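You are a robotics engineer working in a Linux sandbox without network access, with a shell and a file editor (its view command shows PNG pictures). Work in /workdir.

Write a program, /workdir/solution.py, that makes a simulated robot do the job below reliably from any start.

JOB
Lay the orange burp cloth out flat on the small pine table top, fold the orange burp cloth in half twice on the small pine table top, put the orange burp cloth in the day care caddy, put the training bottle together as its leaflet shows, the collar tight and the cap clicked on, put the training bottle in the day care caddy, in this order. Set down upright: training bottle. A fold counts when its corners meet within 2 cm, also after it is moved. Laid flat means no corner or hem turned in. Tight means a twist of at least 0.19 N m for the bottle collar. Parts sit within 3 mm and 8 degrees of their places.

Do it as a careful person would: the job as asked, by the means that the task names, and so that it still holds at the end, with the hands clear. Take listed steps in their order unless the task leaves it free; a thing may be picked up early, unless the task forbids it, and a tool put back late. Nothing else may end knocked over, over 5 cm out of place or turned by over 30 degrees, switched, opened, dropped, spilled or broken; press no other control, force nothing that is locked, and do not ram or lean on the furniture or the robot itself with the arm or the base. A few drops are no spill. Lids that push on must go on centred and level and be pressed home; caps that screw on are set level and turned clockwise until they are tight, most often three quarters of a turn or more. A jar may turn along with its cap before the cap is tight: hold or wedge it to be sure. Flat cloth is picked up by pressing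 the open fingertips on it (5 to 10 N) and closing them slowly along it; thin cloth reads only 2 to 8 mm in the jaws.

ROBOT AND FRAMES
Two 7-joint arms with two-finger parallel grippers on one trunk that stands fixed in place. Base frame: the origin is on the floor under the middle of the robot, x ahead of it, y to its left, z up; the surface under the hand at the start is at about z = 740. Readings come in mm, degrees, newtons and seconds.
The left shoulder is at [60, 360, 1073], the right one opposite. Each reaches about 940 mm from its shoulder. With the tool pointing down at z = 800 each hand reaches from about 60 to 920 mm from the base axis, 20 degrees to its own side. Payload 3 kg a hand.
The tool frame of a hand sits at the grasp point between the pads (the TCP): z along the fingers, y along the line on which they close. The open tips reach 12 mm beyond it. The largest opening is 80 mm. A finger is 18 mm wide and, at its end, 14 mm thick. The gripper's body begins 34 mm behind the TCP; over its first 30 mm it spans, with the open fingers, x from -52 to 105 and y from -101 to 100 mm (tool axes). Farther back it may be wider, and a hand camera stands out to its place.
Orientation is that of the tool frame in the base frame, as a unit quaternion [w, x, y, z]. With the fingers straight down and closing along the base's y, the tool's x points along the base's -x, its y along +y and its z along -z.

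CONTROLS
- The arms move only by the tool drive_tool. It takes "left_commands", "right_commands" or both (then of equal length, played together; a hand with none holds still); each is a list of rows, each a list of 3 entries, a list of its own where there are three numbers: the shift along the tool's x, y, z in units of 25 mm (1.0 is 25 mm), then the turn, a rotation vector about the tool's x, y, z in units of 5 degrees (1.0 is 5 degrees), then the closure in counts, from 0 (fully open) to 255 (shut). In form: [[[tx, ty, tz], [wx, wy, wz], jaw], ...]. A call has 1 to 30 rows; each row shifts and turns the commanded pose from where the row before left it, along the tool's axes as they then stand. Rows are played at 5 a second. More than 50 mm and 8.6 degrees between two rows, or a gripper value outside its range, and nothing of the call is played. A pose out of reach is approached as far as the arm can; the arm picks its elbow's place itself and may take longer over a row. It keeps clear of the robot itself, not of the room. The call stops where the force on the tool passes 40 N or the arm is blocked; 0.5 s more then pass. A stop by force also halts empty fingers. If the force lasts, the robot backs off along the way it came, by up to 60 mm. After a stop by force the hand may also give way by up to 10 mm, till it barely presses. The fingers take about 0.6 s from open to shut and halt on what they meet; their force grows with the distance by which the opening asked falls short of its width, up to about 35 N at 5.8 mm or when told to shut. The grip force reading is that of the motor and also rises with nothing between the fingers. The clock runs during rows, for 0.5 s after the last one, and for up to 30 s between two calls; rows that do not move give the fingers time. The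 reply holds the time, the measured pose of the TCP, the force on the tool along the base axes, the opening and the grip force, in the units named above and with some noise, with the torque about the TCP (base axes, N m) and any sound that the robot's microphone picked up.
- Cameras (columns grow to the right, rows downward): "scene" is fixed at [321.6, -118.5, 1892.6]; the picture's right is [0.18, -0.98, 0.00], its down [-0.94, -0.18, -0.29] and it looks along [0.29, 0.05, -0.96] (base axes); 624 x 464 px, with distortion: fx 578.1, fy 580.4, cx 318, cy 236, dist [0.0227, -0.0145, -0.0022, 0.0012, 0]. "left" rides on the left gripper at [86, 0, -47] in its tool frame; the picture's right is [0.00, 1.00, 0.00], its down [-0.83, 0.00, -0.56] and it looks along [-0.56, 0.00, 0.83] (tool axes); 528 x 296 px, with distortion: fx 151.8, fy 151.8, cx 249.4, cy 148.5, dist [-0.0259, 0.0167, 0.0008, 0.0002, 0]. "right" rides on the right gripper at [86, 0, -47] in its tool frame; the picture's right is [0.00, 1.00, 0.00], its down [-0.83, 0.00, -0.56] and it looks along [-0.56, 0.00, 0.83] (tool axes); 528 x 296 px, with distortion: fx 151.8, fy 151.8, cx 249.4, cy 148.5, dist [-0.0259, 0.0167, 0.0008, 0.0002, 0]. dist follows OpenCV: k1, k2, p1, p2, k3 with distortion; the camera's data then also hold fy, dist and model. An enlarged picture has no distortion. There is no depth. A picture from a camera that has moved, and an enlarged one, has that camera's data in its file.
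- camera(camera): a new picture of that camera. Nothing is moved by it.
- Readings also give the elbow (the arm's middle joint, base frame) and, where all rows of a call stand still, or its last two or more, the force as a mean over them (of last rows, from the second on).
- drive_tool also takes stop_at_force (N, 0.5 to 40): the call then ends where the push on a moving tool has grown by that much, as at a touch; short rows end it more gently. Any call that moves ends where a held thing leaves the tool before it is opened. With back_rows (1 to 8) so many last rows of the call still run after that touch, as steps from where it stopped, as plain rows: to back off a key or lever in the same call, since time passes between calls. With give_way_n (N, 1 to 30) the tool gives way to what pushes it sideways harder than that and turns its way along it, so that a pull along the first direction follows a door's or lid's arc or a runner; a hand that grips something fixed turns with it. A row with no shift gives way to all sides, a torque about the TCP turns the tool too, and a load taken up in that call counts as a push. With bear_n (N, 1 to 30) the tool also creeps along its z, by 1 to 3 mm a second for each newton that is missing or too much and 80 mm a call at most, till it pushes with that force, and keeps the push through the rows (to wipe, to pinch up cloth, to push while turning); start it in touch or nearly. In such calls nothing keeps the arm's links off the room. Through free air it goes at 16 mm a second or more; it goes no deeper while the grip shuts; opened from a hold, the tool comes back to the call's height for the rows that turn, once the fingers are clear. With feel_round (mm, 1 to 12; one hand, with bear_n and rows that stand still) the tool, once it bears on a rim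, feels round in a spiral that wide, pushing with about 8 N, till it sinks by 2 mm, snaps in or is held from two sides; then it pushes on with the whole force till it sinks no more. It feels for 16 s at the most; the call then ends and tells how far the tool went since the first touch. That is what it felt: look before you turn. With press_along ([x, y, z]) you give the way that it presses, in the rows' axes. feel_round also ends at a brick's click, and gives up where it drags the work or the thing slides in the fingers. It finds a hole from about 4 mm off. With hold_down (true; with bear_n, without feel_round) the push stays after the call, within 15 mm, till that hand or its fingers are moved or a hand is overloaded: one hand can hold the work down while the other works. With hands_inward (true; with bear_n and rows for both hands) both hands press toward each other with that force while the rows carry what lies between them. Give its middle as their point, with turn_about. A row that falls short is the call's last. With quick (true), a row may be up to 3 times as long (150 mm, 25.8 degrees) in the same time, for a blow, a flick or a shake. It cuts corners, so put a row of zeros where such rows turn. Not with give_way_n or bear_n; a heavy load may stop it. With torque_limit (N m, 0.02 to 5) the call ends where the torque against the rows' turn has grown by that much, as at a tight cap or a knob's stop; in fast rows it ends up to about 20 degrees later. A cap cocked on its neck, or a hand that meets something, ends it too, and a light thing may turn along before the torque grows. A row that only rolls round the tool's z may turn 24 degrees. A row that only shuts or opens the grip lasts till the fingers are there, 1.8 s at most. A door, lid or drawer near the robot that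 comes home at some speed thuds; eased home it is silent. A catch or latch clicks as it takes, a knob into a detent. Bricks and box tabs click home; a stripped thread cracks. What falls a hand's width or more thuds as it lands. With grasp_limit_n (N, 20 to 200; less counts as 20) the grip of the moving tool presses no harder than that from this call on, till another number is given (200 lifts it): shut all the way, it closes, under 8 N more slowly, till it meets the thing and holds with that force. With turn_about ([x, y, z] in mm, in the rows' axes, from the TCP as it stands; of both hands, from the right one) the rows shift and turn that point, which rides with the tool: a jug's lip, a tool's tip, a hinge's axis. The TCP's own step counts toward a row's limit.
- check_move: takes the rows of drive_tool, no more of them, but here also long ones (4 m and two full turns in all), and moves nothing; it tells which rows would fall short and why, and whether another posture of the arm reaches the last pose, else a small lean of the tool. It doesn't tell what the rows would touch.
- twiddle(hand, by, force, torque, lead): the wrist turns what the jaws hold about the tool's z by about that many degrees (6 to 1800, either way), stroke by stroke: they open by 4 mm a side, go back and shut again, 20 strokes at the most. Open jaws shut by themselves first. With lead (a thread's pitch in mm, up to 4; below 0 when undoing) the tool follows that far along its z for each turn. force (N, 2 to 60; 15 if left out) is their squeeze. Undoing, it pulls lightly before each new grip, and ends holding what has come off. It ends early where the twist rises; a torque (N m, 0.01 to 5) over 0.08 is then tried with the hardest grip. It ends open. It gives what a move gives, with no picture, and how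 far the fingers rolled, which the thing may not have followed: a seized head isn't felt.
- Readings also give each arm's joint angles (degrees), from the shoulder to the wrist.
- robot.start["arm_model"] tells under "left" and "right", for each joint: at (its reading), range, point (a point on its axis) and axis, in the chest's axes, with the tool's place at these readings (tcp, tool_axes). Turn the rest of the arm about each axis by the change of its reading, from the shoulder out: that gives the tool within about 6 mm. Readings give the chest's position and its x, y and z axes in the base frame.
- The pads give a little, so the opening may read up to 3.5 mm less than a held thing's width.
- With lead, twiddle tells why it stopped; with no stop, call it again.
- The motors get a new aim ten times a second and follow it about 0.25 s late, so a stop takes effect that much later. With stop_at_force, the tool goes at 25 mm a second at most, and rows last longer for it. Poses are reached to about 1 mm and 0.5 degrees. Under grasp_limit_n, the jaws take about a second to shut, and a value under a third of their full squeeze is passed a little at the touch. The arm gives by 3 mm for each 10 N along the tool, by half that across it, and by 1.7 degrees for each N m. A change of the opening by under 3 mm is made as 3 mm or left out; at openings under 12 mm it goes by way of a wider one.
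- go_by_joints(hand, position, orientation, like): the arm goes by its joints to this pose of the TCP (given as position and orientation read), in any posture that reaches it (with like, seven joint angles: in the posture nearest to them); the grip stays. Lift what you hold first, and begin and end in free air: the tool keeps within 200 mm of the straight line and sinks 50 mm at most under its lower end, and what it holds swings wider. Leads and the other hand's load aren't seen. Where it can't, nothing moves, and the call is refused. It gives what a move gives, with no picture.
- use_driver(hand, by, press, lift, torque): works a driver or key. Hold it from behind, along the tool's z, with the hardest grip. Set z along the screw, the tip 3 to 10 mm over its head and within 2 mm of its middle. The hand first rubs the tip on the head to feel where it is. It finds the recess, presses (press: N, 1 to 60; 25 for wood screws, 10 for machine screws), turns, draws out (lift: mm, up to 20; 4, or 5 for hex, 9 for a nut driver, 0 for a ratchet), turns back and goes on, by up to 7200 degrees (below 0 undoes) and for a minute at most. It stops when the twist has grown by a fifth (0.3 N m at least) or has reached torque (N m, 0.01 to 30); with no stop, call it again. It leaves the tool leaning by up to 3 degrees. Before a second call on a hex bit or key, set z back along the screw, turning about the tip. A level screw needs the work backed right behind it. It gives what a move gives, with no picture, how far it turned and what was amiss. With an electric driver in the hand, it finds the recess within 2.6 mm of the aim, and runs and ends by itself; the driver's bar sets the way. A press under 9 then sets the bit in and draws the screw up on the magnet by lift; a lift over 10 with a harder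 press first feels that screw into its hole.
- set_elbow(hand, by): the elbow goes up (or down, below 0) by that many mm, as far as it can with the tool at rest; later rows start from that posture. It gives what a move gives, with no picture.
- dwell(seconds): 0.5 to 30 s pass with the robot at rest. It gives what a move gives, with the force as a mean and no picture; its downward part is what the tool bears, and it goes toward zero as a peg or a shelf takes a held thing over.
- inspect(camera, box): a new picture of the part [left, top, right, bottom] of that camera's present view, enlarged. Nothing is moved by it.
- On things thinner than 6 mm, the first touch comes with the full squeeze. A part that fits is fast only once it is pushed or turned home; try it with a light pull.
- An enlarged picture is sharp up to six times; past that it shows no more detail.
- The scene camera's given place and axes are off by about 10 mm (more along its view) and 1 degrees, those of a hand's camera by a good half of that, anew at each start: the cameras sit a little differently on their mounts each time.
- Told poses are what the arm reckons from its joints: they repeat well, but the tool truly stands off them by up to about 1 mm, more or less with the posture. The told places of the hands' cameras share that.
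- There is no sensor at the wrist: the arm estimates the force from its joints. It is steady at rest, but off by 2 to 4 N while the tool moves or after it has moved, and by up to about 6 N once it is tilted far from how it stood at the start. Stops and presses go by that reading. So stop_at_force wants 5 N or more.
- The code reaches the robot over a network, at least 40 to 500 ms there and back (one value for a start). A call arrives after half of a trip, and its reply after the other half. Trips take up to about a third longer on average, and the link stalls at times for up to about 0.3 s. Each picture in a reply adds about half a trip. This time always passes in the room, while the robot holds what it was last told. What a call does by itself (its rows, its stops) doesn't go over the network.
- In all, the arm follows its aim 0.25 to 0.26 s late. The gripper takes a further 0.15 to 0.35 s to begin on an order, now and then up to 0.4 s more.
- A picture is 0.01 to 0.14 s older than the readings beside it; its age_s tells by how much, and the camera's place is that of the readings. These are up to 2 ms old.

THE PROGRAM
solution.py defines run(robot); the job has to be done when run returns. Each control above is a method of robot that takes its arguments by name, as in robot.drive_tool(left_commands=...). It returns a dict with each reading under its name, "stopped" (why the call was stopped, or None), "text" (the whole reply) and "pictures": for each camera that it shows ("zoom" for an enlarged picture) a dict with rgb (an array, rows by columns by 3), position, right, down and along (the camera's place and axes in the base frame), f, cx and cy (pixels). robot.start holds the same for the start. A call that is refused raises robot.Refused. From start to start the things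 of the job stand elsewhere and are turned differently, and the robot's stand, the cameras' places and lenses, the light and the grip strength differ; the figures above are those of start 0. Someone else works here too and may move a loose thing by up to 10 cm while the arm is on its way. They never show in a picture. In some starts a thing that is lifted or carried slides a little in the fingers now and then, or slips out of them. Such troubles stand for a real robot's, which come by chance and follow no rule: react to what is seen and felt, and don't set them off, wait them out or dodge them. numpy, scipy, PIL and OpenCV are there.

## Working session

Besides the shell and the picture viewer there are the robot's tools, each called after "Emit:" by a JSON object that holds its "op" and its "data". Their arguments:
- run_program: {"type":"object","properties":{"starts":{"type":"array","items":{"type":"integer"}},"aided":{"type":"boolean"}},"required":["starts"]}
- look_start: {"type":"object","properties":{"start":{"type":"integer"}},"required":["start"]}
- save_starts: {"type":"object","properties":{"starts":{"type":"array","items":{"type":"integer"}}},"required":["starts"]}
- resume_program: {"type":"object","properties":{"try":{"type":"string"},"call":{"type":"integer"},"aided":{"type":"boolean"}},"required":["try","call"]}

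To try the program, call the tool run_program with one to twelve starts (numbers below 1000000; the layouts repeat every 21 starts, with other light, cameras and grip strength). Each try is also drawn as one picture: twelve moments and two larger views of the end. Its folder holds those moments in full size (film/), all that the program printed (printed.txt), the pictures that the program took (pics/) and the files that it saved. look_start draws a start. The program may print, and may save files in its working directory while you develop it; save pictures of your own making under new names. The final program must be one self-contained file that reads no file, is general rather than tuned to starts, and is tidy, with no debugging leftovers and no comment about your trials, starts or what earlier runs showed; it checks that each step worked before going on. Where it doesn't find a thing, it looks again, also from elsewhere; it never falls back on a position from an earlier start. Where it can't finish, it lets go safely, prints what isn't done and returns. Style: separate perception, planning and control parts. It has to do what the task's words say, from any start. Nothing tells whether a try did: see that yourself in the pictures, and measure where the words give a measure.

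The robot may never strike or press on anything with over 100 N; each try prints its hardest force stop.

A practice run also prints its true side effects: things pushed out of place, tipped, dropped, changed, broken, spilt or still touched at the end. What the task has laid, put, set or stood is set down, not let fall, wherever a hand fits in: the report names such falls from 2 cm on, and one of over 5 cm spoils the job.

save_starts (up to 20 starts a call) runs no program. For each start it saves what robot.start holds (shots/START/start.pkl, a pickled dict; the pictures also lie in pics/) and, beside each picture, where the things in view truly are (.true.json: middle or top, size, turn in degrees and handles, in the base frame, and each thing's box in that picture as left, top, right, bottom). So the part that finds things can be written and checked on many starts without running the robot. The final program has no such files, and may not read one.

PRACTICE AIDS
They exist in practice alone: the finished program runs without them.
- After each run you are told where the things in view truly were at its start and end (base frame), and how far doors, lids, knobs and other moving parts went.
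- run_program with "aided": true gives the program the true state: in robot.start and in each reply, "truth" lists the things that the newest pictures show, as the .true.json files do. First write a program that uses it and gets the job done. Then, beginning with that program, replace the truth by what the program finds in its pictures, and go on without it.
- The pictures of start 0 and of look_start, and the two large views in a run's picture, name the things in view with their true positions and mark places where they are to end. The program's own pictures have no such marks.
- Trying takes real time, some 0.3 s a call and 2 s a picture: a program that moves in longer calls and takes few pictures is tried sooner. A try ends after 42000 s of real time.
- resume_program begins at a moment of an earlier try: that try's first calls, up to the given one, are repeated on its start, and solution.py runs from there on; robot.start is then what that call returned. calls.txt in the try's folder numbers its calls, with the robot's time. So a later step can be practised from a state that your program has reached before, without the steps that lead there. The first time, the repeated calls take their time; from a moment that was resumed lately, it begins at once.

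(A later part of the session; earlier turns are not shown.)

```bash
cd /workdir && cat src/70_cloth.py && cat dev/whole.py dev/devlib.py dev/ed.py dev/q.py dev/e4.py
```

```text
# ======================================================================================
# The job: the cloth
# ======================================================================================

STRIP_SIZE = CLOTH_SIZE * [0.5, 1.0]
FOLDED_SIZE = CLOTH_SIZE / 2
STRIP_OVERHANG, STACK_OVERHANG = 14.0, 19.5


class ClothWork:
    """Spreads the cloth, folds it twice and lays it into the caddy."""

    def __init__(self, station):
        self.station, self.arms, self.eyes, self.scene = station, station.arms, station.eyes, station.scene
        self.cloth = None

    # ---------------------------------------------------------------- looking at it and sliding it

    def look(self, expected=None, yaw=0.0, distance=340.0):
        """Measures the cloth from above: close up where it is expected, else from high over the table."""
        table, places = self.scene.table, self.scene.places
        self.station.rest(LEFT)
        if expected is not None:
            half = (expected.high - expected.low) / 2 + 45
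            view = self.station.look_down(RIGHT, expected.centre, distance, yaw, 22.0, expected.centre, half)
            self.cloth = find_cloth(view, expected.centre, half, places)
            if self.cloth is not None:
                return self.cloth
        x, y = max(self.scene.front + 230, 500.0), table.centre[1]
        for lookout in ((x, y), (x - 100, y), (x + 80, y), (x, y - 150), (x, y + 150)):
            view = self.station.look_down(RIGHT, lookout, 440.0, 0.0, 20.0)
            rough = find_cloth(view, table.centre, TABLE_SIZE / 2 + [80, 0], places)
            if rough is not None:
                centre, half = rough.box.centre, (rough.box.high - rough.box.low) / 2 + 25
                self.cloth = find_cloth(self.eyes.look(RIGHT, centre, half), centre, half, places) or rough
                return self.cloth
        raise Trouble("the cloth was not found")

    def press(self, starts, opening):
        """Sets the fingertips on the cloth, unless a last look shows that it has moved; returns whether it did."""
        for hand in (RIGHT, LEFT):
            if hand in starts:
                self.station.travel(hand, pose(starts[hand], HOVER_Z, starts[hand][3], starts[hand][4:]), opening)
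            else:
                self.station.rest(hand)
        if any(cloth_has_moved(self.eyes.look(hand), self.cloth, start[:2]) for hand, start in starts.items()):
            return False
        self.arms.move_together({hand: shifted(start, dz=36) for hand, start in starts.items()}, step=25.0)
        self.arms.try_move({hand: [shifted(start, dz=12)] for hand, start in starts.items()}, step=8.0)
        for hand in starts:
            self.station.touch_down(hand, ON_CLOTH_Z - 15)
        return True

    def slide(self, ways, opening, step):
        """Presses on the cloth at the first pose of each way and slides it through the others; returns whether it did."""
        if not self.press({hand: way[0] for hand, way in ways.items()}, opening):
            return False
        self.arms.hold(ways, 2, bear_n=5)
        for leg in list(zip(*ways.values()))[1:]:
            goals = {hand: [pose(p, self.arms.pose(hand)[2], p[3], p[4:])] for hand, p in zip(ways, leg)}
            self.arms.try_move(goals, step=step, turn=4.0, bear_n=5)
        self.station.lift(ways, HOVER_Z - ON_CLOTH_Z)
        return True

    # ---------------------------------------------------------------- spreading it

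    def lies_flat(self, least_area):
        corners = self.cloth.corners
        sides = np.linalg.norm(np.roll(corners, -1, axis=0) - corners, axis=1)
        diagonals = np.linalg.norm(corners[:2] - corners[2:], axis=1)
        return (self.cloth.area > least_area * CLOTH_SIZE.prod() and np.abs(sides - np.tile(CLOTH_SIZE, 2)).max() < 8
                and diagonals.min() > np.linalg.norm(CLOTH_SIZE) - 8)

    def lay_flat(self):
        """Pulls opposite corners apart, one diagonal at a time, till the cloth lies flat where it is to be folded."""
        flat = plan_flat_cloth(self.scene)
        self.look()
        for pulls in range(9):
            misses = np.linalg.norm(self.cloth.corners - flat.corners, axis=1)
            if self.lies_flat(0.968 if pulls < 3 else 0.95) and misses.max() < 25 and self.cloth.box.low[1] > flat.low[1] - 9:
                return
            self.slide(plan_spreading(self.scene, self.cloth, flat), 0.0, 6.0)
            self.look(flat, distance=380.0)
        raise Trouble("the cloth did not come to lie flat")

    # ---------------------------------------------------------------- folding it

    def pinch(self, hands, opening):
        """Closes the fingertips along the cloth that they press on; returns whether all hands hold some of it."""
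        self.arms.hold(hands, 3, bear_n=11, grasp_limit_n=200)
        for _ in range(4):
            widths = [*np.arange(opening - 8, 1, -8.0), 0.0, 0.0, 0.0, 0.0]
            self.arms.drive({hand: [((0, 0, 0), (0, 0, 0), width) for width in widths] for hand in hands}, bear_n=11)
            opening = max(self.arms.opening(hand) for hand in hands)
            if opening < 4:
                break
        return all(0.6 < self.arms.opening(hand) < 9 for hand in hands)

    def pinched_evenly(self, hand, slack):
        """Whether the two halves reach equally far from the pinch, with no pleat in either."""
        near, far = find_halves(self.eyes.look(hand), self.arms.pose(hand), self.cloth.box.yaw)
        return near + far > 229 - slack and abs(far - near - 6) < 8 + slack

    def fold_once(self):
        """Lifts the cloth by its middle line and lays the two hanging halves down on each other."""
        for slack in (0.0, 0.0, 1.5, 3.0, 4.5, 6.0):
            ways = plan_first_fold(self.scene, self.cloth)
            if self.press({hand: way[0] for hand, way in ways.items()}, 48.0):
                if self.pinch(ways, 48.0) and all(self.pinched_evenly(hand, slack) for hand in ways):
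                    break
                self.arms.set_opening(ways, 64.0, rows=3, bear_n=5)
                self.station.lift(ways, HOVER_Z - ON_CLOTH_Z)
            self.lay_flat()
        else:
            raise Trouble("the cloth could not be pinched up evenly")
        self.arms.try_move({hand: [shifted(way[0], dz=10)] for hand, way in ways.items()}, step=5.0)
        for leg in range(1, len(ways[RIGHT]) - 1):
            self.arms.try_move({hand: [way[leg]] for hand, way in ways.items()}, step=14.0)
        self.arms.set_opening(ways, 14.0)
        self.arms.try_move({hand: way[-1:] for hand, way in ways.items()}, step=6.0)
        self.station.lift(ways, 130.0)
        self.check_fold(self.look(Box(self.cloth.box.centre + [10, 0], STRIP_SIZE)), STRIP_SIZE)

    @staticmethod
    def check_fold(cloth, size):
        if (np.abs(np.sort(cloth.box.size) - size) > np.maximum(0.085 * size, 20)).any() or cloth.area < 0.85 * size.prod():
            raise Trouble("the corners of the fold do not meet")

    def turn_to_edge(self, turn, wanted):
        """Turns the cloth by about that angle so that it lies lengthways, its hems as far as wanted over the edge."""
        half, caddy_side = self.cloth.box.size.max() / 2, self.scene.caddy.high[1]
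        y = plan_edge_place(self.scene)
        pivot = np.array([self.scene.front + max(half, 150.0), max(y, caddy_side + half + 30)])
        for slack in np.arange(2.0, 6.1, 0.5):
            box = self.cloth.box
            turn = wrap(-box.yaw - (0.0 if box.size[0] > box.size[1] else 90.0), turn, 180.0)
            twist = turn + np.clip(0.7 * turn, -4, 4)
            goal = np.array([self.scene.front - wanted + box.size.max() / 2, y])
            if abs(turn) >= 20:
                way, step = [(pivot, 0.1 * twist), (pivot, twist), (goal, twist)], 8.0
            else:
                overhang = self.measure_overhang()
                if max(abs(turn), abs(overhang - wanted)) < slack and abs(box.centre[1] - y) < 20:
                    return overhang
                goal[0] = box.centre[0] + overhang - wanted
                way, step = [(goal, twist if abs(turn) > 2 else 0.0)], 3.0
            if self.slide({RIGHT: [pose(xy, ON_CLOTH_Z, yaw) for xy, yaw in [(box.centre, 0.0), *way]]}, 78.0, step):
                turn = 0.0
            self.look(Box(goal, np.sort(box.size)[::-1]), 90.0, 280.0)
        raise Trouble("the cloth could not be brought to the table's edge")

    def measure_overhang(self):
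        """How far the hems stand out over the front edge, seen from straight above it."""
        box = self.cloth.box
        edge = np.array([self.scene.front, box.centre[1]])
        view = self.station.look_down(RIGHT, np.maximum(edge, [270, -999]), 230.0, 90.0, 22.0, edge, np.array([60, 135]))
        self.scene.table.centre[0] += find_front_edge(view, self.scene.table, edge[1]) - self.scene.front
        return find_hem(view, np.array([self.scene.front + 60, edge[1]]), 180.0, 100.0) - 60

    def scoop(self, x, y):
        """Grips the hems over the edge at x from below and above; returns where the fingertips are, or None."""
        for roll in (25.0, 22.0, 19.0, 16.0):
            tips = plan_scoop(x, y, roll)
            way = [scooping(tip, roll, FULL_OPENING) for tip in tips]
            self.station.travel(RIGHT, way[0], FULL_OPENING)
            if self.arms.can_follow(RIGHT, [shifted(p, dx=-4) for p in way]):
                break
        else:
            raise Trouble("the table's front edge is out of reach")
        self.arms.move(RIGHT, way[1], step=20.0)
        if self.arms.try_move({RIGHT: way[2:]}, step=7.0, stop_at_force=12.0) is None:
            widths = list(np.linspace(FULL_OPENING, 0, 9)[1:])
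            self.arms.follow({RIGHT: [scooping(tips[-1], roll, w) for w in [FULL_OPENING] * 2 + widths]},
                             widths + [0.0, 0.0], grasp_limit_n=200)
            if 1.0 < self.arms.opening(RIGHT) < 9.0:
                return tips[-1]
            self.arms.set_opening([RIGHT], max(30.0, self.arms.opening(RIGHT)))
        here = self.arms.pose(RIGHT)
        self.arms.try_move({RIGHT: [shifted(here, dx=-6), shifted(here, dx=min(-6.0, way[0][0] - here[0]), dz=15),
                                    way[0]]}, step=10.0)
        return None

    def scoop_at_edge(self, turn, wanted, corner, aside):
        """Turns the hems to the edge and grips them that far left of a corner; returns the tips and the overhang."""
        for margin in (0.0, 2.0, 3.0):
            overhang = self.turn_to_edge(turn, wanted)
            held = self.scoop(self.scene.front - margin, self.cloth.corners[corner, 1] + aside)
            if held is not None:
                return held, overhang
            turn = 0.0
            self.look(self.cloth.box, 90.0, 280.0)
        raise Trouble("the cloth's hems could not be gripped")

    def fold_again(self):
        """Takes one end of the strip and rolls it over onto the other end."""
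        held, overhang = self.scoop_at_edge(90.0, STRIP_OVERHANG, 0, 56.0)
        far_corner = self.cloth.corners[1]
        goal = np.array([far_corner[0] - overhang - 11, far_corner[1] + 53, TABLE_Z + 16])
        self.arms.try_move({RIGHT: plan_second_fold(held, goal)}, step=16.0, turn=7.0)
        self.arms.set_opening([RIGHT], 50.0, rows=2)
        self.arms.try_move({RIGHT: [shifted(self.arms.pose(RIGHT), dx=48)]}, step=7.0)
        self.station.lift([RIGHT], 100.0)
        self.check_fold(self.look(Box(far_corner + [-93, 68], FOLDED_SIZE[::-1]), 90.0, 280.0), FOLDED_SIZE)

    def fold(self):
        self.fold_once()
        self.fold_again()

    # ---------------------------------------------------------------- packing it

    def pack(self):
        """Takes the folded cloth by all its hems, so that they stay together, and lays it into the caddy."""
        self.station.locate_caddy()
        held, overhang = self.scoop_at_edge(180.0, STACK_OVERHANG, 3, -52.0)
        up = [scooping(held + [ahead, 0, rise], roll)
              for ahead, rise, roll in ((10, 50, 10), (60, 120, 0), (130, 175, 0), (150, 250, 0))]
        self.arms.try_move({RIGHT: up}, step=16.0)
        way = plan_laying_in(self.scene.caddy, FOLDED_SIZE[1] - overhang - 7.5)
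        self.arms.straighten_right_arm()
        self.arms.move(RIGHT, way[0], step=25.0)
        self.arms.straighten_right_arm()
        self.arms.try_move({RIGHT: way[1:-1]}, step=12.0)
        self.arms.set_opening([RIGHT], 44.0)
        self.arms.try_move({RIGHT: way[-1:]}, step=7.0)
        self.station.lift([RIGHT], 150.0)
        self.check_fold(self.station.look_into_caddy(), FOLDED_SIZE)
from wrap import *
import wrap
def keeping(cls,name,tag):
    fn=getattr(cls,name)
    def w(s,*a,**k):
        r=fn(s,*a,**k); keep(s.station,tag if not a else a[0].name.split()[-1]); return r
    setattr(cls,name,w)
def hooks():
    for c,n,t in((BottleWork,'clear_cloth_zone','cleared'),(ClothWork,'lay_flat','flat'),(ClothWork,'fold_once','fold1'),(ClothWork,'fold_again','fold2'),(ClothWork,'pack','packed'),(BottleWork,'fit',''),(BottleWork,'assemble','assembled')): keeping(c,n,t)
def run(robot):
    R=setup(robot); hooks(); K.run(R)
"""dev helpers: build the sources into a module, logging proxy"""
import glob,types,sys,pickle,os,builtins,time,json
import numpy as np
np.set_printoptions(precision=1,suppress=True,linewidth=220)
def source(): return ''.join(open(f).read() for f in sorted(glob.glob('/workdir/src/*.py')))
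def build(src=None):
    src=src or source()
    m=types.ModuleType('core'); sys.modules['core']=m
    import linecache; linecache.cache['core.py']=(len(src),None,src.splitlines(True),'core.py')
    exec(compile(src,'core.py','exec'),m.__dict__); return m
class Proxy:
    def __init__(s,robot):
        s.r=robot; s.start=robot.start; s.Refused=robot.Refused; s.truth={}; s.n=0; s.last=robot.start; s.note(robot.start); s.f=open('calls.log','a'); s.g=open('moves.pk','ab')
    def note(s,r):
        for t in r.get('truth') or []: s.truth[t['name']]=t
    def __getattr__(s,name):
        fn=getattr(s.r,name)
        def call(**k):
            r=fn(**k); s.n+=1; s.note(r)
            if name!='check_move': s.last=r
            if name in('drive_tool','go_by_joints'): pickle.dump((s.n,name,k,{a:b for a,b in r.items() if a not in('pictures','truth')}),s.g); s.g.flush()
            hs=[h for h in('left','right') if (h+'_commands' in k or k.get('hand')==h) and h+'_position' in r]
            extra=[l[:130] for l in r['text'].split('\n') if not l.startswith(('left_','right_','time','chest','stops so far'))] if name in('drive_tool','go_by_joints') else ''
            print(s.n,r.get('time'),name,{a:b for a,b in k.items() if not a.endswith(('commands','position','orientation','like'))} or '',*[f"{h[0]}[{len(k.get(h+'_commands',[]))}] {r[h+'_position']} F{r[h+'_force']} Tz{r[h+'_ft_torque'][2]} w{r[h+'_width']} g{r[h+'_grasp_force']} E{[int(v) for v in r[h+'_elbow']]}"+(" J%s"%[round(v) for v in r[h+'_joint angles']] if h=='right' else '') for h in hs],extra or '',file=s.f,flush=True)
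            return r
        return call
import re
def sub(f,a,b):
    f='/workdir/src/'+f if not f.startswith('/') else f
    s=open(f).read(); assert s.count(a)==1,(f,a[:60],s.count(a)); open(f,'w').write(s.replace(a,b))
def fn(f,name,new):
    """replace a whole def (method or function) by new text"""
    f='/workdir/src/'+f; L=open(f).read().split('\n')
    idx=[i for i,l in enumerate(L) if re.match(r'\s*def %s\('%name,l)]; assert len(idx)==1,(f,name,idx)
    i=idx[0]; ind=len(L[i])-len(L[i].lstrip()); j=i+1
    while j<len(L) and (not L[j].strip() or len(L[j])-len(L[j].lstrip())>ind): j+=1
    while not L[j-1].strip(): j-=1
    if not new.strip():
        while j<len(L)-1 and not L[j].strip(): j+=1
        L[i:j]=[]
    else: L[i:j]=new.strip('\n').split('\n')
    open(f,'w').write('\n'.join(L))
import sys,json
a=sys.argv[1:]; json.dump([dict(run=a[i],tag=a[i+1],do=a[i+2]) for i in range(0,len(a),3)],open('/workdir/dev/queue.json','w'))
from wrap import *
import wrap,whole
def run(robot):
    q=pop(); st=resume(robot,q['run'],q['tag']); whole.hooks(); b=BottleWork(st); c=ClothWork(st)
    try: exec(q['do'],dict(globals(),st=st,b=b,c=c,a=st.arms,R=wrap.R))
    except Trouble as e: log('TROUBLE',str(e)); print('TROUBLE',e); traceback.print_exc(file=open('trouble.txt','w'))
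```

```bash
cd /workdir && ls; ls -d runs/* 2>/dev/null | tail -30; cat dev/st.sh
```

```text
data
dev
pics
runs
shots
solution.py
src
start0
view
runs/115_start225
runs/115_start226
runs/115_start229
runs/115_start233
runs/115_start238
runs/115_start239
runs/115_start242
runs/115_start251
runs/116_start217
runs/116_start218
runs/116_start219
runs/116_start224
runs/116_start225
runs/116_start226
runs/116_start231
runs/116_start232
runs/116_start235
runs/116_start236
runs/116_start238
runs/116_start251
runs/117_start226
runs/117_start232
runs/117_start236
runs/117_start237
runs/117_start240
runs/117_start241
runs/117_start243
runs/117_start244
runs/117_start245
runs/117_start249
#!/bin/bash
# st.sh run from-pattern [exclude-regex]
for d in /workdir/runs/$1*; do echo "== $(basename $d)"; sed -n "/${2:-KEEP cleared}/,\$p" $d/steps.log | grep -Ev "press |KEEP|${3:-zzzz}" | sed -E 's/find_cloth \[[^]]*\] (\[[^]]*\]|450.00) (750.00 )?-> /C /' | cut -c1-${W:-200}; done
```

```bash
cd /workdir && cat dev/wrap.py; cat dev/t_look.py dev/t_hem.py | head -80; ls runs/117_start249; tail -40 runs/117_start249/steps.log | cut -c1-220
```

```text
"""dev wrapper: logging, truth checks, step selection"""
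from devlib import *
import cv2,traceback
K=build(); globals().update({k:v for k,v in K.__dict__.items() if not k.startswith('__')})
NM=dict(zip(PARTS,['training bottle','name band','handle ring','air vent','bottle nipple','bottle collar','travel cap']))
R=None
def fmt(a):
    if isinstance(a,np.ndarray): return np.array2string(a,precision=1,suppress_small=True).replace('\n','')
    if isinstance(a,(float,np.floating)): return '%.2f'%a
    if isinstance(a,(tuple,list)): return '('+' '.join(map(fmt,a))+')'
    if isinstance(a,Part): return a.name
    if isinstance(a,Box): return 'Box%s%s%.1f'%(fmt(a.centre),fmt(a.size),a.yaw)
    if isinstance(a,Cloth): return '%.3f %s %s'%(a.area/CLOTH_SIZE.prod(),fmt(a.box),str(a.corners.round().astype(int).tolist()).replace(' ',''))
    if isinstance(a,(str,int,bool,np.bool_)) or a is None: return str(a)
    return '.'
def log(*a):
    t=' '.join(x for x in map(fmt,a) if x not in('.','(.)','(. .)')); print('#',t,file=R.f,flush=True); print(R.n,t,file=open('steps.log','a'))
def trace(owner,name,after=None,enter=False):
    fn=getattr(owner,name)
    def w(*a,**k):
        if enter: log('>',name,*a)
        try: r=fn(*a,**k)
        except Trouble as e: log('!',name,*a,str(e)); raise
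        log(name,*a,'->',r,*([after(r,*a,**k)] if after else [])); return r
    setattr(owner,name,w)
def true_part(p):
    t=R.truth.get(NM[p]); return t and (np.array(t['centre'][:2]),t['foot_top_z'][0],t['tilt'])
def part_err(r,views,m,*_,**k):
    t=true_part(m[0][0]); return t and ('err',r[0]-t[0],'tz',t[1],'tilt',t[2])
def cloth_truth(*a):
    t=R.truth.get('orange burp cloth')
    if not t: return ''
    C=np.array(t['own_corners']); d=lambda i,j:int(round(np.linalg.norm(C[i]-C[j])))
    return 'TRUE %s top %d %s gaps %s'%(str(C.round().astype(int).tolist()).replace(' ',''),t['top_z'],t['lies_open'],[d(0,1),d(3,2)]+[max(d(i,j) for i in range(4) for j in range(i))])
def setup(robot):
    global R
    R=Proxy(robot)
    trace(K,'find_upright',part_err); trace(K,'find_handles',lambda *a:(R.truth.get('handle ring',{}).get('yaw'),R.truth.get('bottle collar',{}).get('foot_top_z')))
    trace(Arms,'can_follow')
    for n in('find_table','find_caddy','find_leaflet','plan_parking','plan_bench','plan_low_carry','find_hem','find_halves'): trace(K,n)
    trace(K,'find_cloth',cloth_truth); trace(K,'find_front_edge',lambda *a:('true',R.truth['small pine table top']['top'][0]-360.))
    for c in (BottleWork,getattr(K,'ClothWork',None)):
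        for n in list(vars(c)) if c else []:
            if not n.startswith('_') and callable(getattr(c,n)) and n not in('look_at_bottle','handles_on','look','check_fold','lies_flat','slide','measure_overhang','scoop_at_edge','fold'): trace(c,n)
    trace(Station,'let_go',enter=True)
    return R
def keep(st,tag):
    pickle.dump(dict(cal=st.eyes.calibration,scene=st.scene.__dict__|{'places':{p.name:v for p,v in st.scene.places.items()},'fitted':[p.name for p in st.scene.fitted],**{k:getattr(st.scene,k).__dict__ for k in('table','caddy','leaflet')}},asked=st.arms.asked_opening,n=R.n),open(f'state_{tag}.pk','wb')); log('KEEP',tag,R.n)
def restore(st,f):
    d=pickle.load(open(f,'rb')); s=d['scene']; st.eyes.calibration=d['cal']; st.arms.asked_opening=d['asked']
    s.pop('stack_top',0); st.scene=Scene(**{**s,'fitted':tuple(p for p in PARTS if p.name in s.get('fitted',())),'places':{p:s['places'][p.name] for p in (*PARTS,WHOLE) if p.name in s['places']},**{k:Box(**s[k]) for k in('table','caddy','leaflet')}})
def pop():
    q=json.load(open('/workdir/dev/queue.json')); json.dump(q[1:],open('/workdir/dev/queue.json','w')); return q[0]
def res(*a):
    print(os.path.basename(os.getcwd())[:3],*[fmt(x) if not isinstance(x,(dict,)) else x for x in a],file=open('/workdir/dev/results.txt','a'))
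def resume(robot,run,tag):
    st=Station(setup(robot)); restore(st,f'/workdir/runs/{run}/state_{tag}.pk'); st.arms.readings.update(R.dwell(seconds=0.5)); return st
SC=[]
def snap(P=None,hf=200):
    """zoomed scene picture about P; returns the true corners"""
    if not SC: SC.append(R.camera(camera='scene')['pictures']['scene'])
    s=SC[0]; P=np.array(R.truth['orange burp cloth']['centre'] if P is None else P,float)-s['position']; d=P@s['along']
    u,v=s['cx']+s['f']*(P@s['right'])/d,s['cy']+s['f']*(P@s['down'])/d; h=s['f']*hf/d
    R.inspect(camera='scene',box=[int(max(0,u-h*1.34)),int(max(0,v-h)),int(min(624,u+h*1.34)),int(min(464,v+h))])
    return np.array(R.truth['orange burp cloth']['own_corners'])
def ints(a): return str(np.round(a).astype(int).tolist()).replace(' ','')
"""t_look.py RUN:call...: top views with the cloth mask"""
import sys; sys.path.insert(0,'/workdir/dev')
from t_hem import *
cols=[]
for a in sys.argv[1:]:
    run,n=a.split(':'); v,P,_=load(run)(int(n),'right')
    g=K.Grid((200,-380),(860,260),1.0)
    rgb=np.nan_to_num(v.sample(v.rgb,g.xy,743)).astype(np.uint8)[::-1,::-1].copy()
    m=(np.nan_to_num(v.sample(v.cloth,g.xy,743))>.5).astype(np.uint8)[::-1,::-1].copy()
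    r=np.nan_to_num(v.sample(v.redness,g.xy,743))[::-1,::-1]
    o=rgb.copy(); cv2.drawContours(o,cv2.findContours(m,cv2.RETR_LIST,cv2.CHAIN_APPROX_NONE)[0],-1,(0,0,255),1)
    cols.append(np.vstack([o,np.dstack([np.clip(r*800+60,0,255).astype(np.uint8)]*3)]))
Image.fromarray(np.hstack(cols)).save('/workdir/view/a.jpg',quality=90)
"""t_hem.py RUN call...: top view of pinch pictures with the cloth mask"""
import sys,glob,os,json,pickle,re; sys.path.insert(0,'/workdir/dev')
from devlib import *
from PIL import Image
import cv2
K=build()
def load(run):
    d='/workdir/runs/'+run; calls=[l.split() for l in open(d+'/calls.log') if not l.startswith('#')]
    ns=[int(c[0]) for c in calls if c[2] in('camera','inspect')]
    files=sorted(f for f in glob.glob(d+'/pics/*.png') if not os.path.basename(f).startswith('000'))
    M=dict(zip(ns,files)); cal=pickle.load(open(d+'/state_cleared.pk','rb'))['cal']; mv=[]
    f=open(d+'/moves.pk','rb')
    try:
        while 1: mv.append(pickle.load(f))
    except EOFError: pass
    def view(n,hand=None):
        p=json.load(open(M[n][:-4]+'.json')); p['rgb']=np.array(Image.open(M[n]).convert('RGB'))
        hand=hand or ('left' if "'left'" in ' '.join([c for c in calls if int(c[0])==n][0]) else 'right')
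        r=[m[3] for m in mv if m[0]<n and hand+'_position' in m[3]][-1]
        p['pose']=K.pose_from_reading(hand,r[hand+'_position'],r[hand+'_orientation'])
        return K.View(p,*cal[hand][:2]),p['pose'],cal[hand][0]
    return view
if __name__=='__main__':
    rows=[]
    for a in sys.argv[1:]:
        run,n=a.split(':'); v,P,mount=load(run)(int(n)); print(a,P,mount)
        g=K.Grid(P[:2]-[140,50],P[:2]+[140,50],0.35)
        rgb=np.nan_to_num(v.sample(v.rgb,g.xy,742,2.0)).astype(np.uint8).transpose(1,0,2)[::-1].copy()
        m=(np.nan_to_num(v.sample(v.cloth,g.xy,742,2.0))>.5).astype(np.uint8).T[::-1].copy()
        o=rgb.copy(); cv2.drawContours(o,cv2.findContours(m,cv2.RETR_LIST,cv2.CHAIN_APPROX_NONE)[0],-1,(0,0,255),1)
        for x in range(-130,131,10): cv2.line(o,(int((x+140)/.35),0),(int((x+140)/.35),12 if x%50 else 25),(0,0,0),1)
        rows.append(np.hstack([rgb,o]))
    w=min(r.shape[1] for r in rows); Image.fromarray(np.vstack([r[:,:w] for r in rows])).save('/workdir/view/a.jpg',quality=92)
calls.log
calls.txt
film
film.png
moves.pk
pics
printed.txt
solution.py
state_band.pk
state_cleared.pk
state_flat.pk
state_fold1.pk
state_fold2.pk
state_packed.pk
state_ring.pk
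state_vent.pk
steps.log
462 find_upright ((air vent 828.00)) [444.8 -11.6] [469.8  13.4] -> ([456.6   0.9] 0.76) (err [-0.4 -0.1] tz 828.00 tilt 0)
462 sits_right air vent -> True
462 fit air vent -> None
462 KEEP vent 462
465 find_upright ((nipple 740.00)) [622.2 141.9] [663.2 182.9] -> ([642.  162.7] 0.79) (err [-0.  -0.3] tz 740.00 tilt 0)
465 hover_over left nipple (0) -> [642.  162.7 775.5 -83.8   0.   -0. ]
470 take left nipple (0) -> [642.  162.7 775.5 -83.8   0.   -0. ]
470 plan_low_carry left [641.8 162.  789.9 -83.7   0.1  -0.1] [456.8   0.4 907.5 -87.2   0.    0. ] [[[  -9.   -19.2  -12. ]  [   9.    19.2   12. ]] [[ -11.   -39.2  -34. ]  [  11.    39.2  -12. ]] [[ -32.  -101.  -100.
471 ! bring_over_bottle nipple -87.18 something slipped out of a hand
481 find_upright ((nipple 740.00)) [ 250.8 -300.3] [910.8 394.7] -> ([586.1 144.9] 0.27) (err [ 9.1 -5.1] tz 722.00 tilt 116)
487 find_upright ((nipple 740.00)) [ 250.8 -300.3] [910.8 394.7] -> ([582.3 141.4] 0.39) (err [ 5.3 -8.6] tz 722.00 tilt 116)
487 find_dropped left nipple -> None
491 find_upright ((name band 744.00) (handle ring 818.00)) [436.8 -19.6] [477.8  21.4] -> ([456.6  -0.3] 0.45) (err [-0.4 -1.3] tz 745.00 tilt 0)
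491 find_handles [456.6  -0.3] 818.00 -> 88.00 (89.00 (740.00 764.00))
491 look_from_above -87.18 ->
494 find_upright ((nipple 740.00)) [562.3 121.4] [603.3 162.4] -> ([590.1 142.2] 0.43) (err [13.1 -7.8] tz 722.00 tilt 116)
494 hover_over left nipple (0) -> [590.1 142.2 775.5 -87.7   0.   -0. ]
502 find_upright ((nipple 740.00)) [570.1 122.2] [611.1 163.2] -> ([592.6 149.9] 0.29) (err [  0.6 -12.1] tz 720.00 tilt 116)
509 find_upright ((nipple 740.00)) [ 250.8 -300.3] [910.8 394.7] -> ([603.6 151.7] 0.24) (err [ 11.6 -10.3] tz 720.00 tilt 116)
515 find_upright ((nipple 740.00)) [ 250.8 -300.3] [910.8 394.7] -> ([601.1 147.7] 0.28) (err [  9.1 -14.3] tz 720.00 tilt 116)
521 find_upright ((nipple 740.00)) [ 250.8 -300.3] [910.8 394.7] -> ([606.8 160.4] 0.34) (err [14.8 -1.6] tz 720.00 tilt 116)
525 find_upright ((nipple 740.00)) [586.8 140.4] [627.8 181.4] -> ([593.6 150.2] 0.30) (err [  1.6 -11.8] tz 720.00 tilt 116)
532 find_upright ((nipple 740.00)) [ 250.8 -300.3] [910.8 394.7] -> ([603.8 151.9] 0.25) (err [ 11.8 -10.1] tz 720.00 tilt 116)
538 find_upright ((nipple 740.00)) [ 250.8 -300.3] [910.8 394.7] -> ([601.6 147.2] 0.29) (err [  9.6 -14.8] tz 720.00 tilt 116)
544 find_upright ((nipple 740.00)) [ 250.8 -300.3] [910.8 394.7] -> ([606.8 160.7] 0.35) (err [14.8 -1.3] tz 720.00 tilt 116)
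548 find_upright ((nipple 740.00)) [586.8 140.7] [627.8 181.7] -> ([592.6 150.7] 0.30) (err [  0.6 -11.3] tz 720.00 tilt 116)
555 find_upright ((nipple 740.00)) [ 250.8 -300.3] [910.8 394.7] -> ([593.8 153.9] 0.22) (err [ 1.8 -8.1] tz 720.00 tilt 116)
561 find_upright ((nipple 740.00)) [ 250.8 -300.3] [910.8 394.7] -> ([590.6 151.4] 0.28) (err [ -1.4 -10.6] tz 720.00 tilt 116)
567 find_upright ((nipple 740.00)) [ 250.8 -300.3] [910.8 394.7] -> ([607.8 160.2] 0.35) (err [15.8 -1.8] tz 720.00 tilt 116)
571 find_upright ((nipple 740.00)) [587.8 140.2] [628.8 181.2] -> ([592.1 150.9] 0.31) (err [  0.1 -11.1] tz 720.00 tilt 116)
574 find_upright ((nipple 740.00)) [572.1 130.9] [613.1 171.9] -> ([592.3 150.9] 0.28) (err [  0.3 -11.1] tz 720.00 tilt 116)
581 find_upright ((nipple 740.00)) [ 250.8 -300.3] [910.8 394.7] -> ([603.8 151.7] 0.23) (err [ 11.8 -10.3] tz 720.00 tilt 116)
587 find_upright ((nipple 740.00)) [ 250.8 -300.3] [910.8 394.7] -> ([592.8 153.9] 0.30) (err [ 0.8 -8.1] tz 720.00 tilt 116)
593 find_upright ((nipple 740.00)) [ 250.8 -300.3] [910.8 394.7] -> ([607.1 160.7] 0.32) (err [15.1 -1.3] tz 720.00 tilt 116)
593 ! hover_over left nipple (0) the nipple could not be pinned down
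593 ! take left nipple (0) the nipple could not be pinned down
593 ! fit nipple the nipple could not be pinned down
593 ! assemble the nipple could not be pinned down
593 > let_go
599 let_go -> None
```

```bash
cd /workdir && sed -n '455,500p' runs/117_start249/calls.log | cut -c1-330; echo; sed -n '305,335p' runs/117_start232/calls.log | cut -c1-330
```

```text
353 546.2 drive_tool  r[16] [604.6, -381.8, 1010.7] F[0.5, 0.1, 1.7] Tz-0.13 w3.2 g26.5 E[162, -355, 1383] J[24, 4, -26, 124, 2, 53, -94] ["right joints allow a turn about the tool's z of: [210.0, -110.0]"]
354 547.7 go_by_joints {'hand': 'right'} r[0] [604.4, -381.3, 1010.1] F[1.4, -0.2, 0.8] Tz-0.01 w3.2 g26.7 E[162, -359, 1382] J[12, 4, -14, 124, 1, 53, -93] 
355 554.3 drive_tool  r[29] [433.0, -381.8, 771.9] F[-1.1, 1.3, 9.1] Tz-0.08 w3.5 g27.1 E[228, -353, 1353] J[4, 16, -5, 158, 12, 6, -102] ["right joints allow a turn about the tool's z of: [260.0, -160.0]"]
356 556.9 drive_tool  r[1] [432.1, -382.0, 771.4] F[0.4, 0.7, 1.1] Tz-0.09 w43.5 g0.0 E[228, -353, 1353] J[4, 16, -5, 158, 12, 6, -102] ["right joints allow a turn about the tool's z of: [260.0, -160.0]"]
357 558.8 drive_tool  r[6] [393.4, -381.7, 768.7] F[0.4, -1.4, 2.1] Tz-0.18 w43.5 g0.2 E[218, -360, 1358] J[0, 15, 0, 165, 14, 0, -104] ["right joints allow a turn about the tool's z of: [270.0, -160.0]"]
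358 559.9 drive_tool  r[2] [393.5, -382.0, 778.5] F[0.7, 0.0, 1.0] Tz-0.11 w43.5 g0.0 E[206, -359, 1364] J[2, 12, -2, 165, 13, 2, -103] ["right joints allow a turn about the tool's z of: [260.0, -160.0]"]
359 561.6 drive_tool  r[5] [393.7, -382.5, 918.7] F[-0.5, 1.0, 2.0] Tz-0.3 w43.5 g0.1 E[20, -382, 1396] J[7, -22, -12, 167, -8, 34, -88] ["right joints allow a turn about the tool's z of: [260.0, -160.0]"]
360 563.0 drive_tool  r[1] [393.8, -381.6, 949.6] F[1.9, 0.8, 3.0] Tz-0.2 w79.5 g0.0 E[-10, -385, 1390] J[6, -27, -12, 166, -8, 41, -88] ["right joints allow a turn about the tool's z of: [260.0, -160.0]"]
361 565.2 drive_tool  r[4] [519.4, -337.8, 949.6] F[0.9, 0.7, 1.9] Tz-0.08 w79.5 g0.1 E[130, -348, 1392] J[6, -2, 3, 141, -30, 49, -60] ["right joints allow a turn about the tool's z of: [180.0, -140.0]"]
362 567.1 go_by_joints {'hand': 'right'} r[0] [519.2, -337.7, 949.6] F[0.2, 0.2, 1.4] Tz-0.1 w79.5 g0.0 E[130, -348, 1392] J[6, -2, 3, 141, -30, 49, -60] 
363 568.0 drive_tool  r[1] [519.9, -336.6, 963.9] F[-0.2, -0.4, 1.0] Tz-0.2 w79.5 g0.0 E[122, -349, 1393] J[6, -4, 4, 140, -28, 51, -62] ["right joints allow a turn about the tool's z of: [180.0, -140.0]"]
364 None inspect {'camera': 'right', 'box': [171, 53, 387, 174]} 
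# find_cloth [ 469.  -398.2] [180. 115.] 750.00 -> 0.252 Box[ 474.3 -402.1][193.3 142.6]0.4 [[380,-467],[567,-472],[568,-332],[385,-334]] TRUE [[381,-335,745],[382,-333,745],[386,-339,748],[385,-332,747]] top 759 0.26 gaps [2, 7, 8]
# pack -> None
# KEEP packed 364
365 569.4 go_by_joints {'hand': 'right'} r[0] [520.1, -336.5, 964.2] F[0.3, -0.3, 0.7] Tz-0.21 w79.5 g0.0 E[122, -349, 1393] J[6, -3, 4, 140, -28, 51, -61] 
366 570.7 drive_tool  r[3] [570.0, -320.1, 964.0] F[-1.8, 1.5, 1.0] Tz-0.08 w79.5 g0.1 E[154, -353, 1384] J[4, 2, 1, 133, 0, 45, -86] ["right joints allow a turn about the tool's z of: [200.0, -120.0]"]
367 572.2 drive_tool  r[4] [569.0, -319.9, 1089.4] F[-0.2, -1.7, 1.9] Tz-0.1 w79.5 g0.0 E[102, -356, 1397] J[4, -7, 1, 124, 0, 63, -86] ["right joints allow a turn about the tool's z of: [200.0, -120.0]"]
368 573.7 drive_tool  l[4] [400.8, 379.1, 950.8] F[-1.6, 0.4, 0.6] Tz0.09 w66.2 g0.1 E[7, 267, 1381] ["left joints allow a turn about the tool's z of: [160.0, -260.0]"]
369 576.2 drive_tool  l[5] [536.9, 270.3, 949.9] F[-1.5, 1.8, 0.3] Tz0.05 w66.2 g0.1 E[138, 342, 1389] ["left joints allow a turn about the tool's z of: [130.0, -190.0]"]
370 577.1 drive_tool  l[1] [536.1, 269.1, 931.2] F[-0.4, 0.6, -0.6] Tz0.06 w66.2 g0.0 E[153, 356, 1386] ["left joints allow a turn about the tool's z of: [170.0, -190.0]"]
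371 None inspect {'camera': 'left', 'box': [151, 68, 356, 183]} 
# find_upright ((bottle 740.00)) [516.5 249.7] [557.5 290.7] -> ([536.5 269.2] 0.80) (err [ 0.5 -1.8] tz 740.00 tilt 0)
# hover_over left bottle (0 7 -7 14 -14 20 -20 27 34) -> [536.5 269.2 832.  -85.7   0.   -0. ]
372 579.6 drive_tool  l[4] [536.9, 269.9, 854.9] F[-0.7, -1.2, 1.0] Tz0.07 w66.2 g0.0 E[217, 406, 1356] ["left joints allow a turn about the tool's z of: [180.0, -190.0]"]
373 581.3 drive_tool {'stop_at_force': 9.0} l[5] [537.0, 270.1, 832.0] F[-0.1, 0.9, 0.6] Tz0.12 w66.2 g0.0 E[235, 411, 1344] ["left joints allow a turn about the tool's z of: [180.0, -190.0]"]
374 584.3 drive_tool {'grasp_limit_n': 20} l[3] [536.9, 270.1, 831.7] F[-0.6, 0.9, 0.3] Tz0.1 w41.8 g16.5 E[235, 411, 1344] ["left joints allow a turn about the tool's z of: [180.0, -190.0]"]
375 585.6 drive_tool  l[3] [536.3, 268.9, 846.7] F[0.1, 0.5, -2.3] Tz0.11 w41.8 g16.0 E[223, 407, 1351] ["left joints allow a turn about the tool's z of: [180.0, -190.0]"]
# take left bottle -> [536.5 269.2 832.  -85.7   0.   -0. ]
# plan_bench -> [455.8  -0.3]
# plan_low_carry left [536.3 268.9 846.7 -85.5   0.2   0. ] [455.8  -0.3 846.  -87.3   0.    0. ] [[[  -9.   -34.9  -12. ]  [   9.    34.9   12. ]] [[ -11.   -54.9  -34. ]  [  11.    54.9  -12. ]] [[ -32.  -101.  -100. ]  [  32.   101.   -34. ]] [[ -52.   -45.  -100. ]  [ 110.    45.   -34. ]] [[ -60.   -60.  -300. ]  [  60.    
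376 589.4 drive_tool  l[15] [455.1, 0.4, 845.6] F[-1.1, 0.7, -2.4] Tz0.08 w41.8 g16.6 E[261, 314, 1325] ["left joints allow a turn about the tool's z of: [210.0, -200.0]"]
377 590.2 drive_tool  l[1] [456.6, -1.0, 846.0] F[-2.4, 1.7, 0.7] Tz0.06 w41.8 g16.3 E[263, 315, 1325] ["left joints allow a turn about the tool's z of: [200.0, -200.0]"]
378 592.1 drive_tool {'stop_at_force': 6.0} l[6] [456.5, -0.4, 832.2] F[-0.7, 3.4, 0.0] Tz0.11 w41.5 g16.6 E[271, 311, 1318] ["left joints allow a turn about the tool's z of: [200.0, -200.0]"]
379 593.4 drive_tool  l[1] [456.5, -0.3, 832.3] F[-0.7, 3.4, 0.4] Tz0.13 w65.5 g0.0 E[270, 312, 1318] ["left joints allow a turn about the tool's z of: [200.0, -200.0]"]
380 594.5 drive_tool  l[2] [456.1, -0.8, 842.5] F[-0.6, 0.3, -1.1] Tz-0.04 w65.5 g0.0 E[264, 313, 1323] ["left joints allow a turn about the tool's z of: [200.0, -200.0]"]
381 595.8 drive_tool  l[3] [456.7, 0.5, 931.6] F[0.2, -0.4, -2.4] Tz0.09 w65.5 g0.0 E[204, 322, 1364] ["left joints allow a turn about the tool's z of: [200.0, -160.0]"]
# set_down bottle [455.8  -0.3] 0.00 159.73 -> None
382 None inspect {'camera': 'left', 'box': [150, 70, 352, 183]} 
# find_upright ((bottle 740.00)) [435.8 -20.3] [476.8  20.7] -> ([456.3  -0.3] 0.82) (err [ 0.3 -0.3] tz 740.00 tilt 0)
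# shift bottle -> None
383 599.0 drive_tool  l[11] [768.2, 260.1, 932.7] F[-1.3, 0.8, 0.1] Tz-0.04 w79.5 g0.0 E[328, 401, 1254] ["left joints allow a turn about the tool's z of: [160.0, -200.0]"]
384 599.9 drive_tool  l[1] [766.9, 262.6, 931.1] F[-0.9, 1.7, 0.5] Tz0.11 w79.5 g0.0 E[325, 404, 1257] ["left joints allow a turn about the tool's z of: [160.0, -200.0]"]
385 601.0 drive_tool  l[2] [765.8, 262.7, 863.3] F[-0.3, 1.6, 1.1] Tz0.09 w79.5 g0.0 E[342, 407, 1228] ["left joints allow a turn about the tool's z of: [160.0, -210.0]"]
386 None inspect {'camera': 'left', 'box': [161, 73, 351, 179]} 
# find_upright ((name band 740.00)) [746.7 242.7] [787.7 283.7] -> ([765.  262.2] 0.83) (err [-0.  -1.8] tz 740.00 tilt 0)

# find_caddy Box[759.3 -82.1][720. 935.]0.0 -> Box[ 616.4 -398.1][340. 210.]-0.4
245 362.4 drive_tool  r[3] [661.4, -379.1, 949.7] F[2.4, -0.9, -0.9] Tz-0.23 w80.0 g0.1 E[288, -359, 1305] J[2, 30, -4, 92, 2, 80, -3] ["right joints allow a turn about the tool's z of: [130.0, -240.0]"]
246 364.8 drive_tool  r[7] [669.2, -114.5, 951.0] F[0.4, -0.7, 0.8] Tz-0.06 w80.0 g0.2 E[258, -285, 1322] J[20, 26, 2, 101, -1, 53, 22] ["right joints allow a turn about the tool's z of: [100.0, -260.0]"]
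247 366.1 drive_tool  r[3] [668.2, -113.8, 849.7] F[0.8, -1.7, 2.2] Tz-0.09 w80.0 g0.0 E[292, -271, 1285] J[20, 35, 2, 103, -2, 42, 23] ["right joints allow a turn about the tool's z of: [120.0, -260.0]"]
248 None camera {'camera': 'right'} 
249 367.5 drive_tool  r[3] [668.3, -113.6, 788.8] F[0.3, -1.4, 0.1] Tz0.07 w80.0 g0.1 E[314, -262, 1253] J[20, 42, 2, 101, -2, 37, 23] ["right joints allow a turn about the tool's z of: [120.0, -260.0]"]
250 368.7 drive_tool  r[3] [668.2, -113.6, 765.0] F[0.8, -1.4, 0.5] Tz-0.01 w80.0 g0.0 E[322, -259, 1240] J[20, 45, 2, 100, -2, 35, 24] ["right joints allow a turn about the tool's z of: [120.0, -260.0]"]
251 371.0 drive_tool {'stop_at_force': 5.0} r[18] [668.9, -113.3, 756.7] F[0.7, -1.6, 1.9] Tz0.1 w77.1 g0.2 E[326, -258, 1234] J[20, 46, 2, 100, -2, 34, 24] ["right joints allow a turn about the tool's z of: [120.0, -260.0]", "stopped in row 9 (right hand): the force on the tool changed by as much as was asked; the commanded pos
# press 78.00 -> True
252 372.0 drive_tool {'bear_n': 5} r[2] [668.9, -113.5, 756.2] F[0.7, -2.0, 4.4] Tz-0.02 w77.1 g0.1 E[325, -258, 1232] J[20, 46, 2, 100, -2, 34, 24] ["right joints allow a turn about the tool's z of: [120.0, -260.0]"]
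253 375.6 drive_tool {'bear_n': 5} r[15] [549.4, -110.0, 755.7] F[2.4, -0.1, 6.1] Tz-0.01 w77.0 g0.3 E[284, -264, 1289] J[22, 34, 5, 125, -8, 21, 14] ["right joints allow a turn about the tool's z of: [150.0, -260.0]"]
254 382.2 drive_tool {'bear_n': 5} r[30] [549.0, -110.0, 755.5] F[0.2, -2.1, 4.3] Tz-0.31 w77.0 g0.0 E[316, -337, 1274] J[-3, 38, 27, 123, -38, 26, -83] ["right joints allow a turn about the tool's z of: [270.0, -140.0]"]
255 385.2 drive_tool {'bear_n': 5} r[12] [548.9, -109.6, 755.7] F[1.1, -0.1, 2.9] Tz-0.14 w77.0 g0.2 E[325, -364, 1263] J[-11, 42, 35, 122, -47, 31, -124] ["right joints allow a turn about the tool's z of: [310.0, -90.0]"]
256 387.6 drive_tool {'bear_n': 5} r[9] [479.8, -110.2, 755.6] F[1.5, -1.2, 4.5] Tz-0.03 w77.0 g0.0 E[303, -355, 1290] J[-10, 36, 34, 133, -51, 24, -116] ["right joints allow a turn about the tool's z of: [320.0, -100.0]"]
257 388.6 drive_tool  r[2] [479.5, -111.1, 764.3] F[-0.3, -0.8, -0.4] Tz-0.22 w77.0 g0.0 E[299, -359, 1296] J[-11, 34, 35, 134, -49, 25, -117] ["right joints allow a turn about the tool's z of: [320.0, -100.0]"]
258 389.9 drive_tool  r[3] [478.8, -109.9, 851.7] F[0.0, -0.9, 1.2] Tz-0.05 w77.0 g0.0 E[237, -368, 1347] J[-24, 22, 51, 138, -33, 32, -129] ["right joints allow a turn about the tool's z of: [270.0, -100.0]"]
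259 391.2 drive_tool  r[3] [478.5, -108.4, 945.1] F[2.0, -1.1, 0.6] Tz-0.11 w80.0 g0.1 E[140, -327, 1388] J[-43, 3, 74, 138, -4, 41, -149] ["right joints allow a turn about the tool's z of: [270.0, -100.0]"]
260 394.2 go_by_joints {'hand': 'right'} r[0] [478.7, -108.3, 945.3] F[1.3, -0.3, 1.7] Tz-0.02 w80.0 g0.1 E[135, -318, 1388] J[1, 1, 30, 138, 0, 41, -152] 
261 398.1 drive_tool  r[15] [478.8, -48.5, 943.2] F[1.4, -1.5, 0.2] Tz-0.1 w80.0 g0.0 E[193, -281, 1361] J[17, 14, 26, 120, -25, 65, -33] ["right joints allow a turn about the tool's z of: [150.0, -180.0]"]
262 399.7 go_by_joints {'hand': 'right'} r[0] [479.0, -48.3, 943.0] F[0.5, -0.9, 0.0] Tz-0.15 w80.0 g0.0 E[170, -256, 1362] J[45, 13, -3, 120, -18, 63, -38] 
263 400.5 drive_tool  r[1] [478.9, -48.6, 944.2] F[0.4, -1.3, -0.5] Tz-0.1 w80.0 g0.0 E[169, -258, 1363] J[45, 13, -3, 120, -17, 63, -38] ["right joints allow a turn about the tool's z of: [160.0, -170.0]"]
264 None inspect {'camera': 'right', 'box': [130, 41, 364, 172]} 
# find_cloth [ 479.2 -110. ] [144.4 118.6] -> 0.269 Box[ 475.9 -112.6][200.5 145.1]0.3 [[380,-185],[569,-184],[574,-40],[378,-47]] TRUE [[389,-46,740],[387,-48,740],[394,-50,744],[378,-47,741]] top 757 0.27 gaps [3, 17, 17]
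265 401.6 drive_tool  r[2] [399.3, -50.9, 944.4] F[0.2, 1.2, 0.0] Tz-0.02 w80.0 g0.1 E[129, -283, 1382] J[47, 4, 0, 132, -17, 61, -32] ["right joints allow a turn about the tool's z of: [150.0, -170.0]"]
266 402.6 drive_tool  r[2] [399.3, -50.2, 894.6] F[-0.2, 0.0, 1.9] Tz-0.14 w80.0 g0.0 E[152, -261, 1369] J[47, 10, 0, 133, -18, 55, -30] ["right joints allow a turn about the tool's z of: [150.0, -180.0]"]
267 None inspect {'camera': 'right', 'box': [88, 12, 407, 190]} 
# find_front_edge Box[759.3 -82.1][720. 935.]0.0 -112.58 -> 399.33 (true 400.00)
# find_hem [ 459.3 -112.6] 180.00 100.00 -> 81.40
# turn_to_edge 180.00 19.50 -> 21.40
268 404.4 drive_tool  r[5] [390.6, -98.7, 894.7] F[0.2, 0.5, 0.9] Tz0.01 w80.0 g0.1 E[113, -326, 1394] J[40, -4, -5, 157, -68, 15, 9] ["right joints allow a turn about the tool's z of: [110.0, -210.0]"]
269 405.4 drive_tool  r[2] [391.6, -98.2, 846.9] F[-1.2, -1.1, 1.6] Tz0.17 w80.0 g0.0 E[156, -292, 1378] J[39, 6, -5, 152, -88, 13, 29] ["right joints allow a turn about the tool's z of: [90.0, -230.0]"]
```

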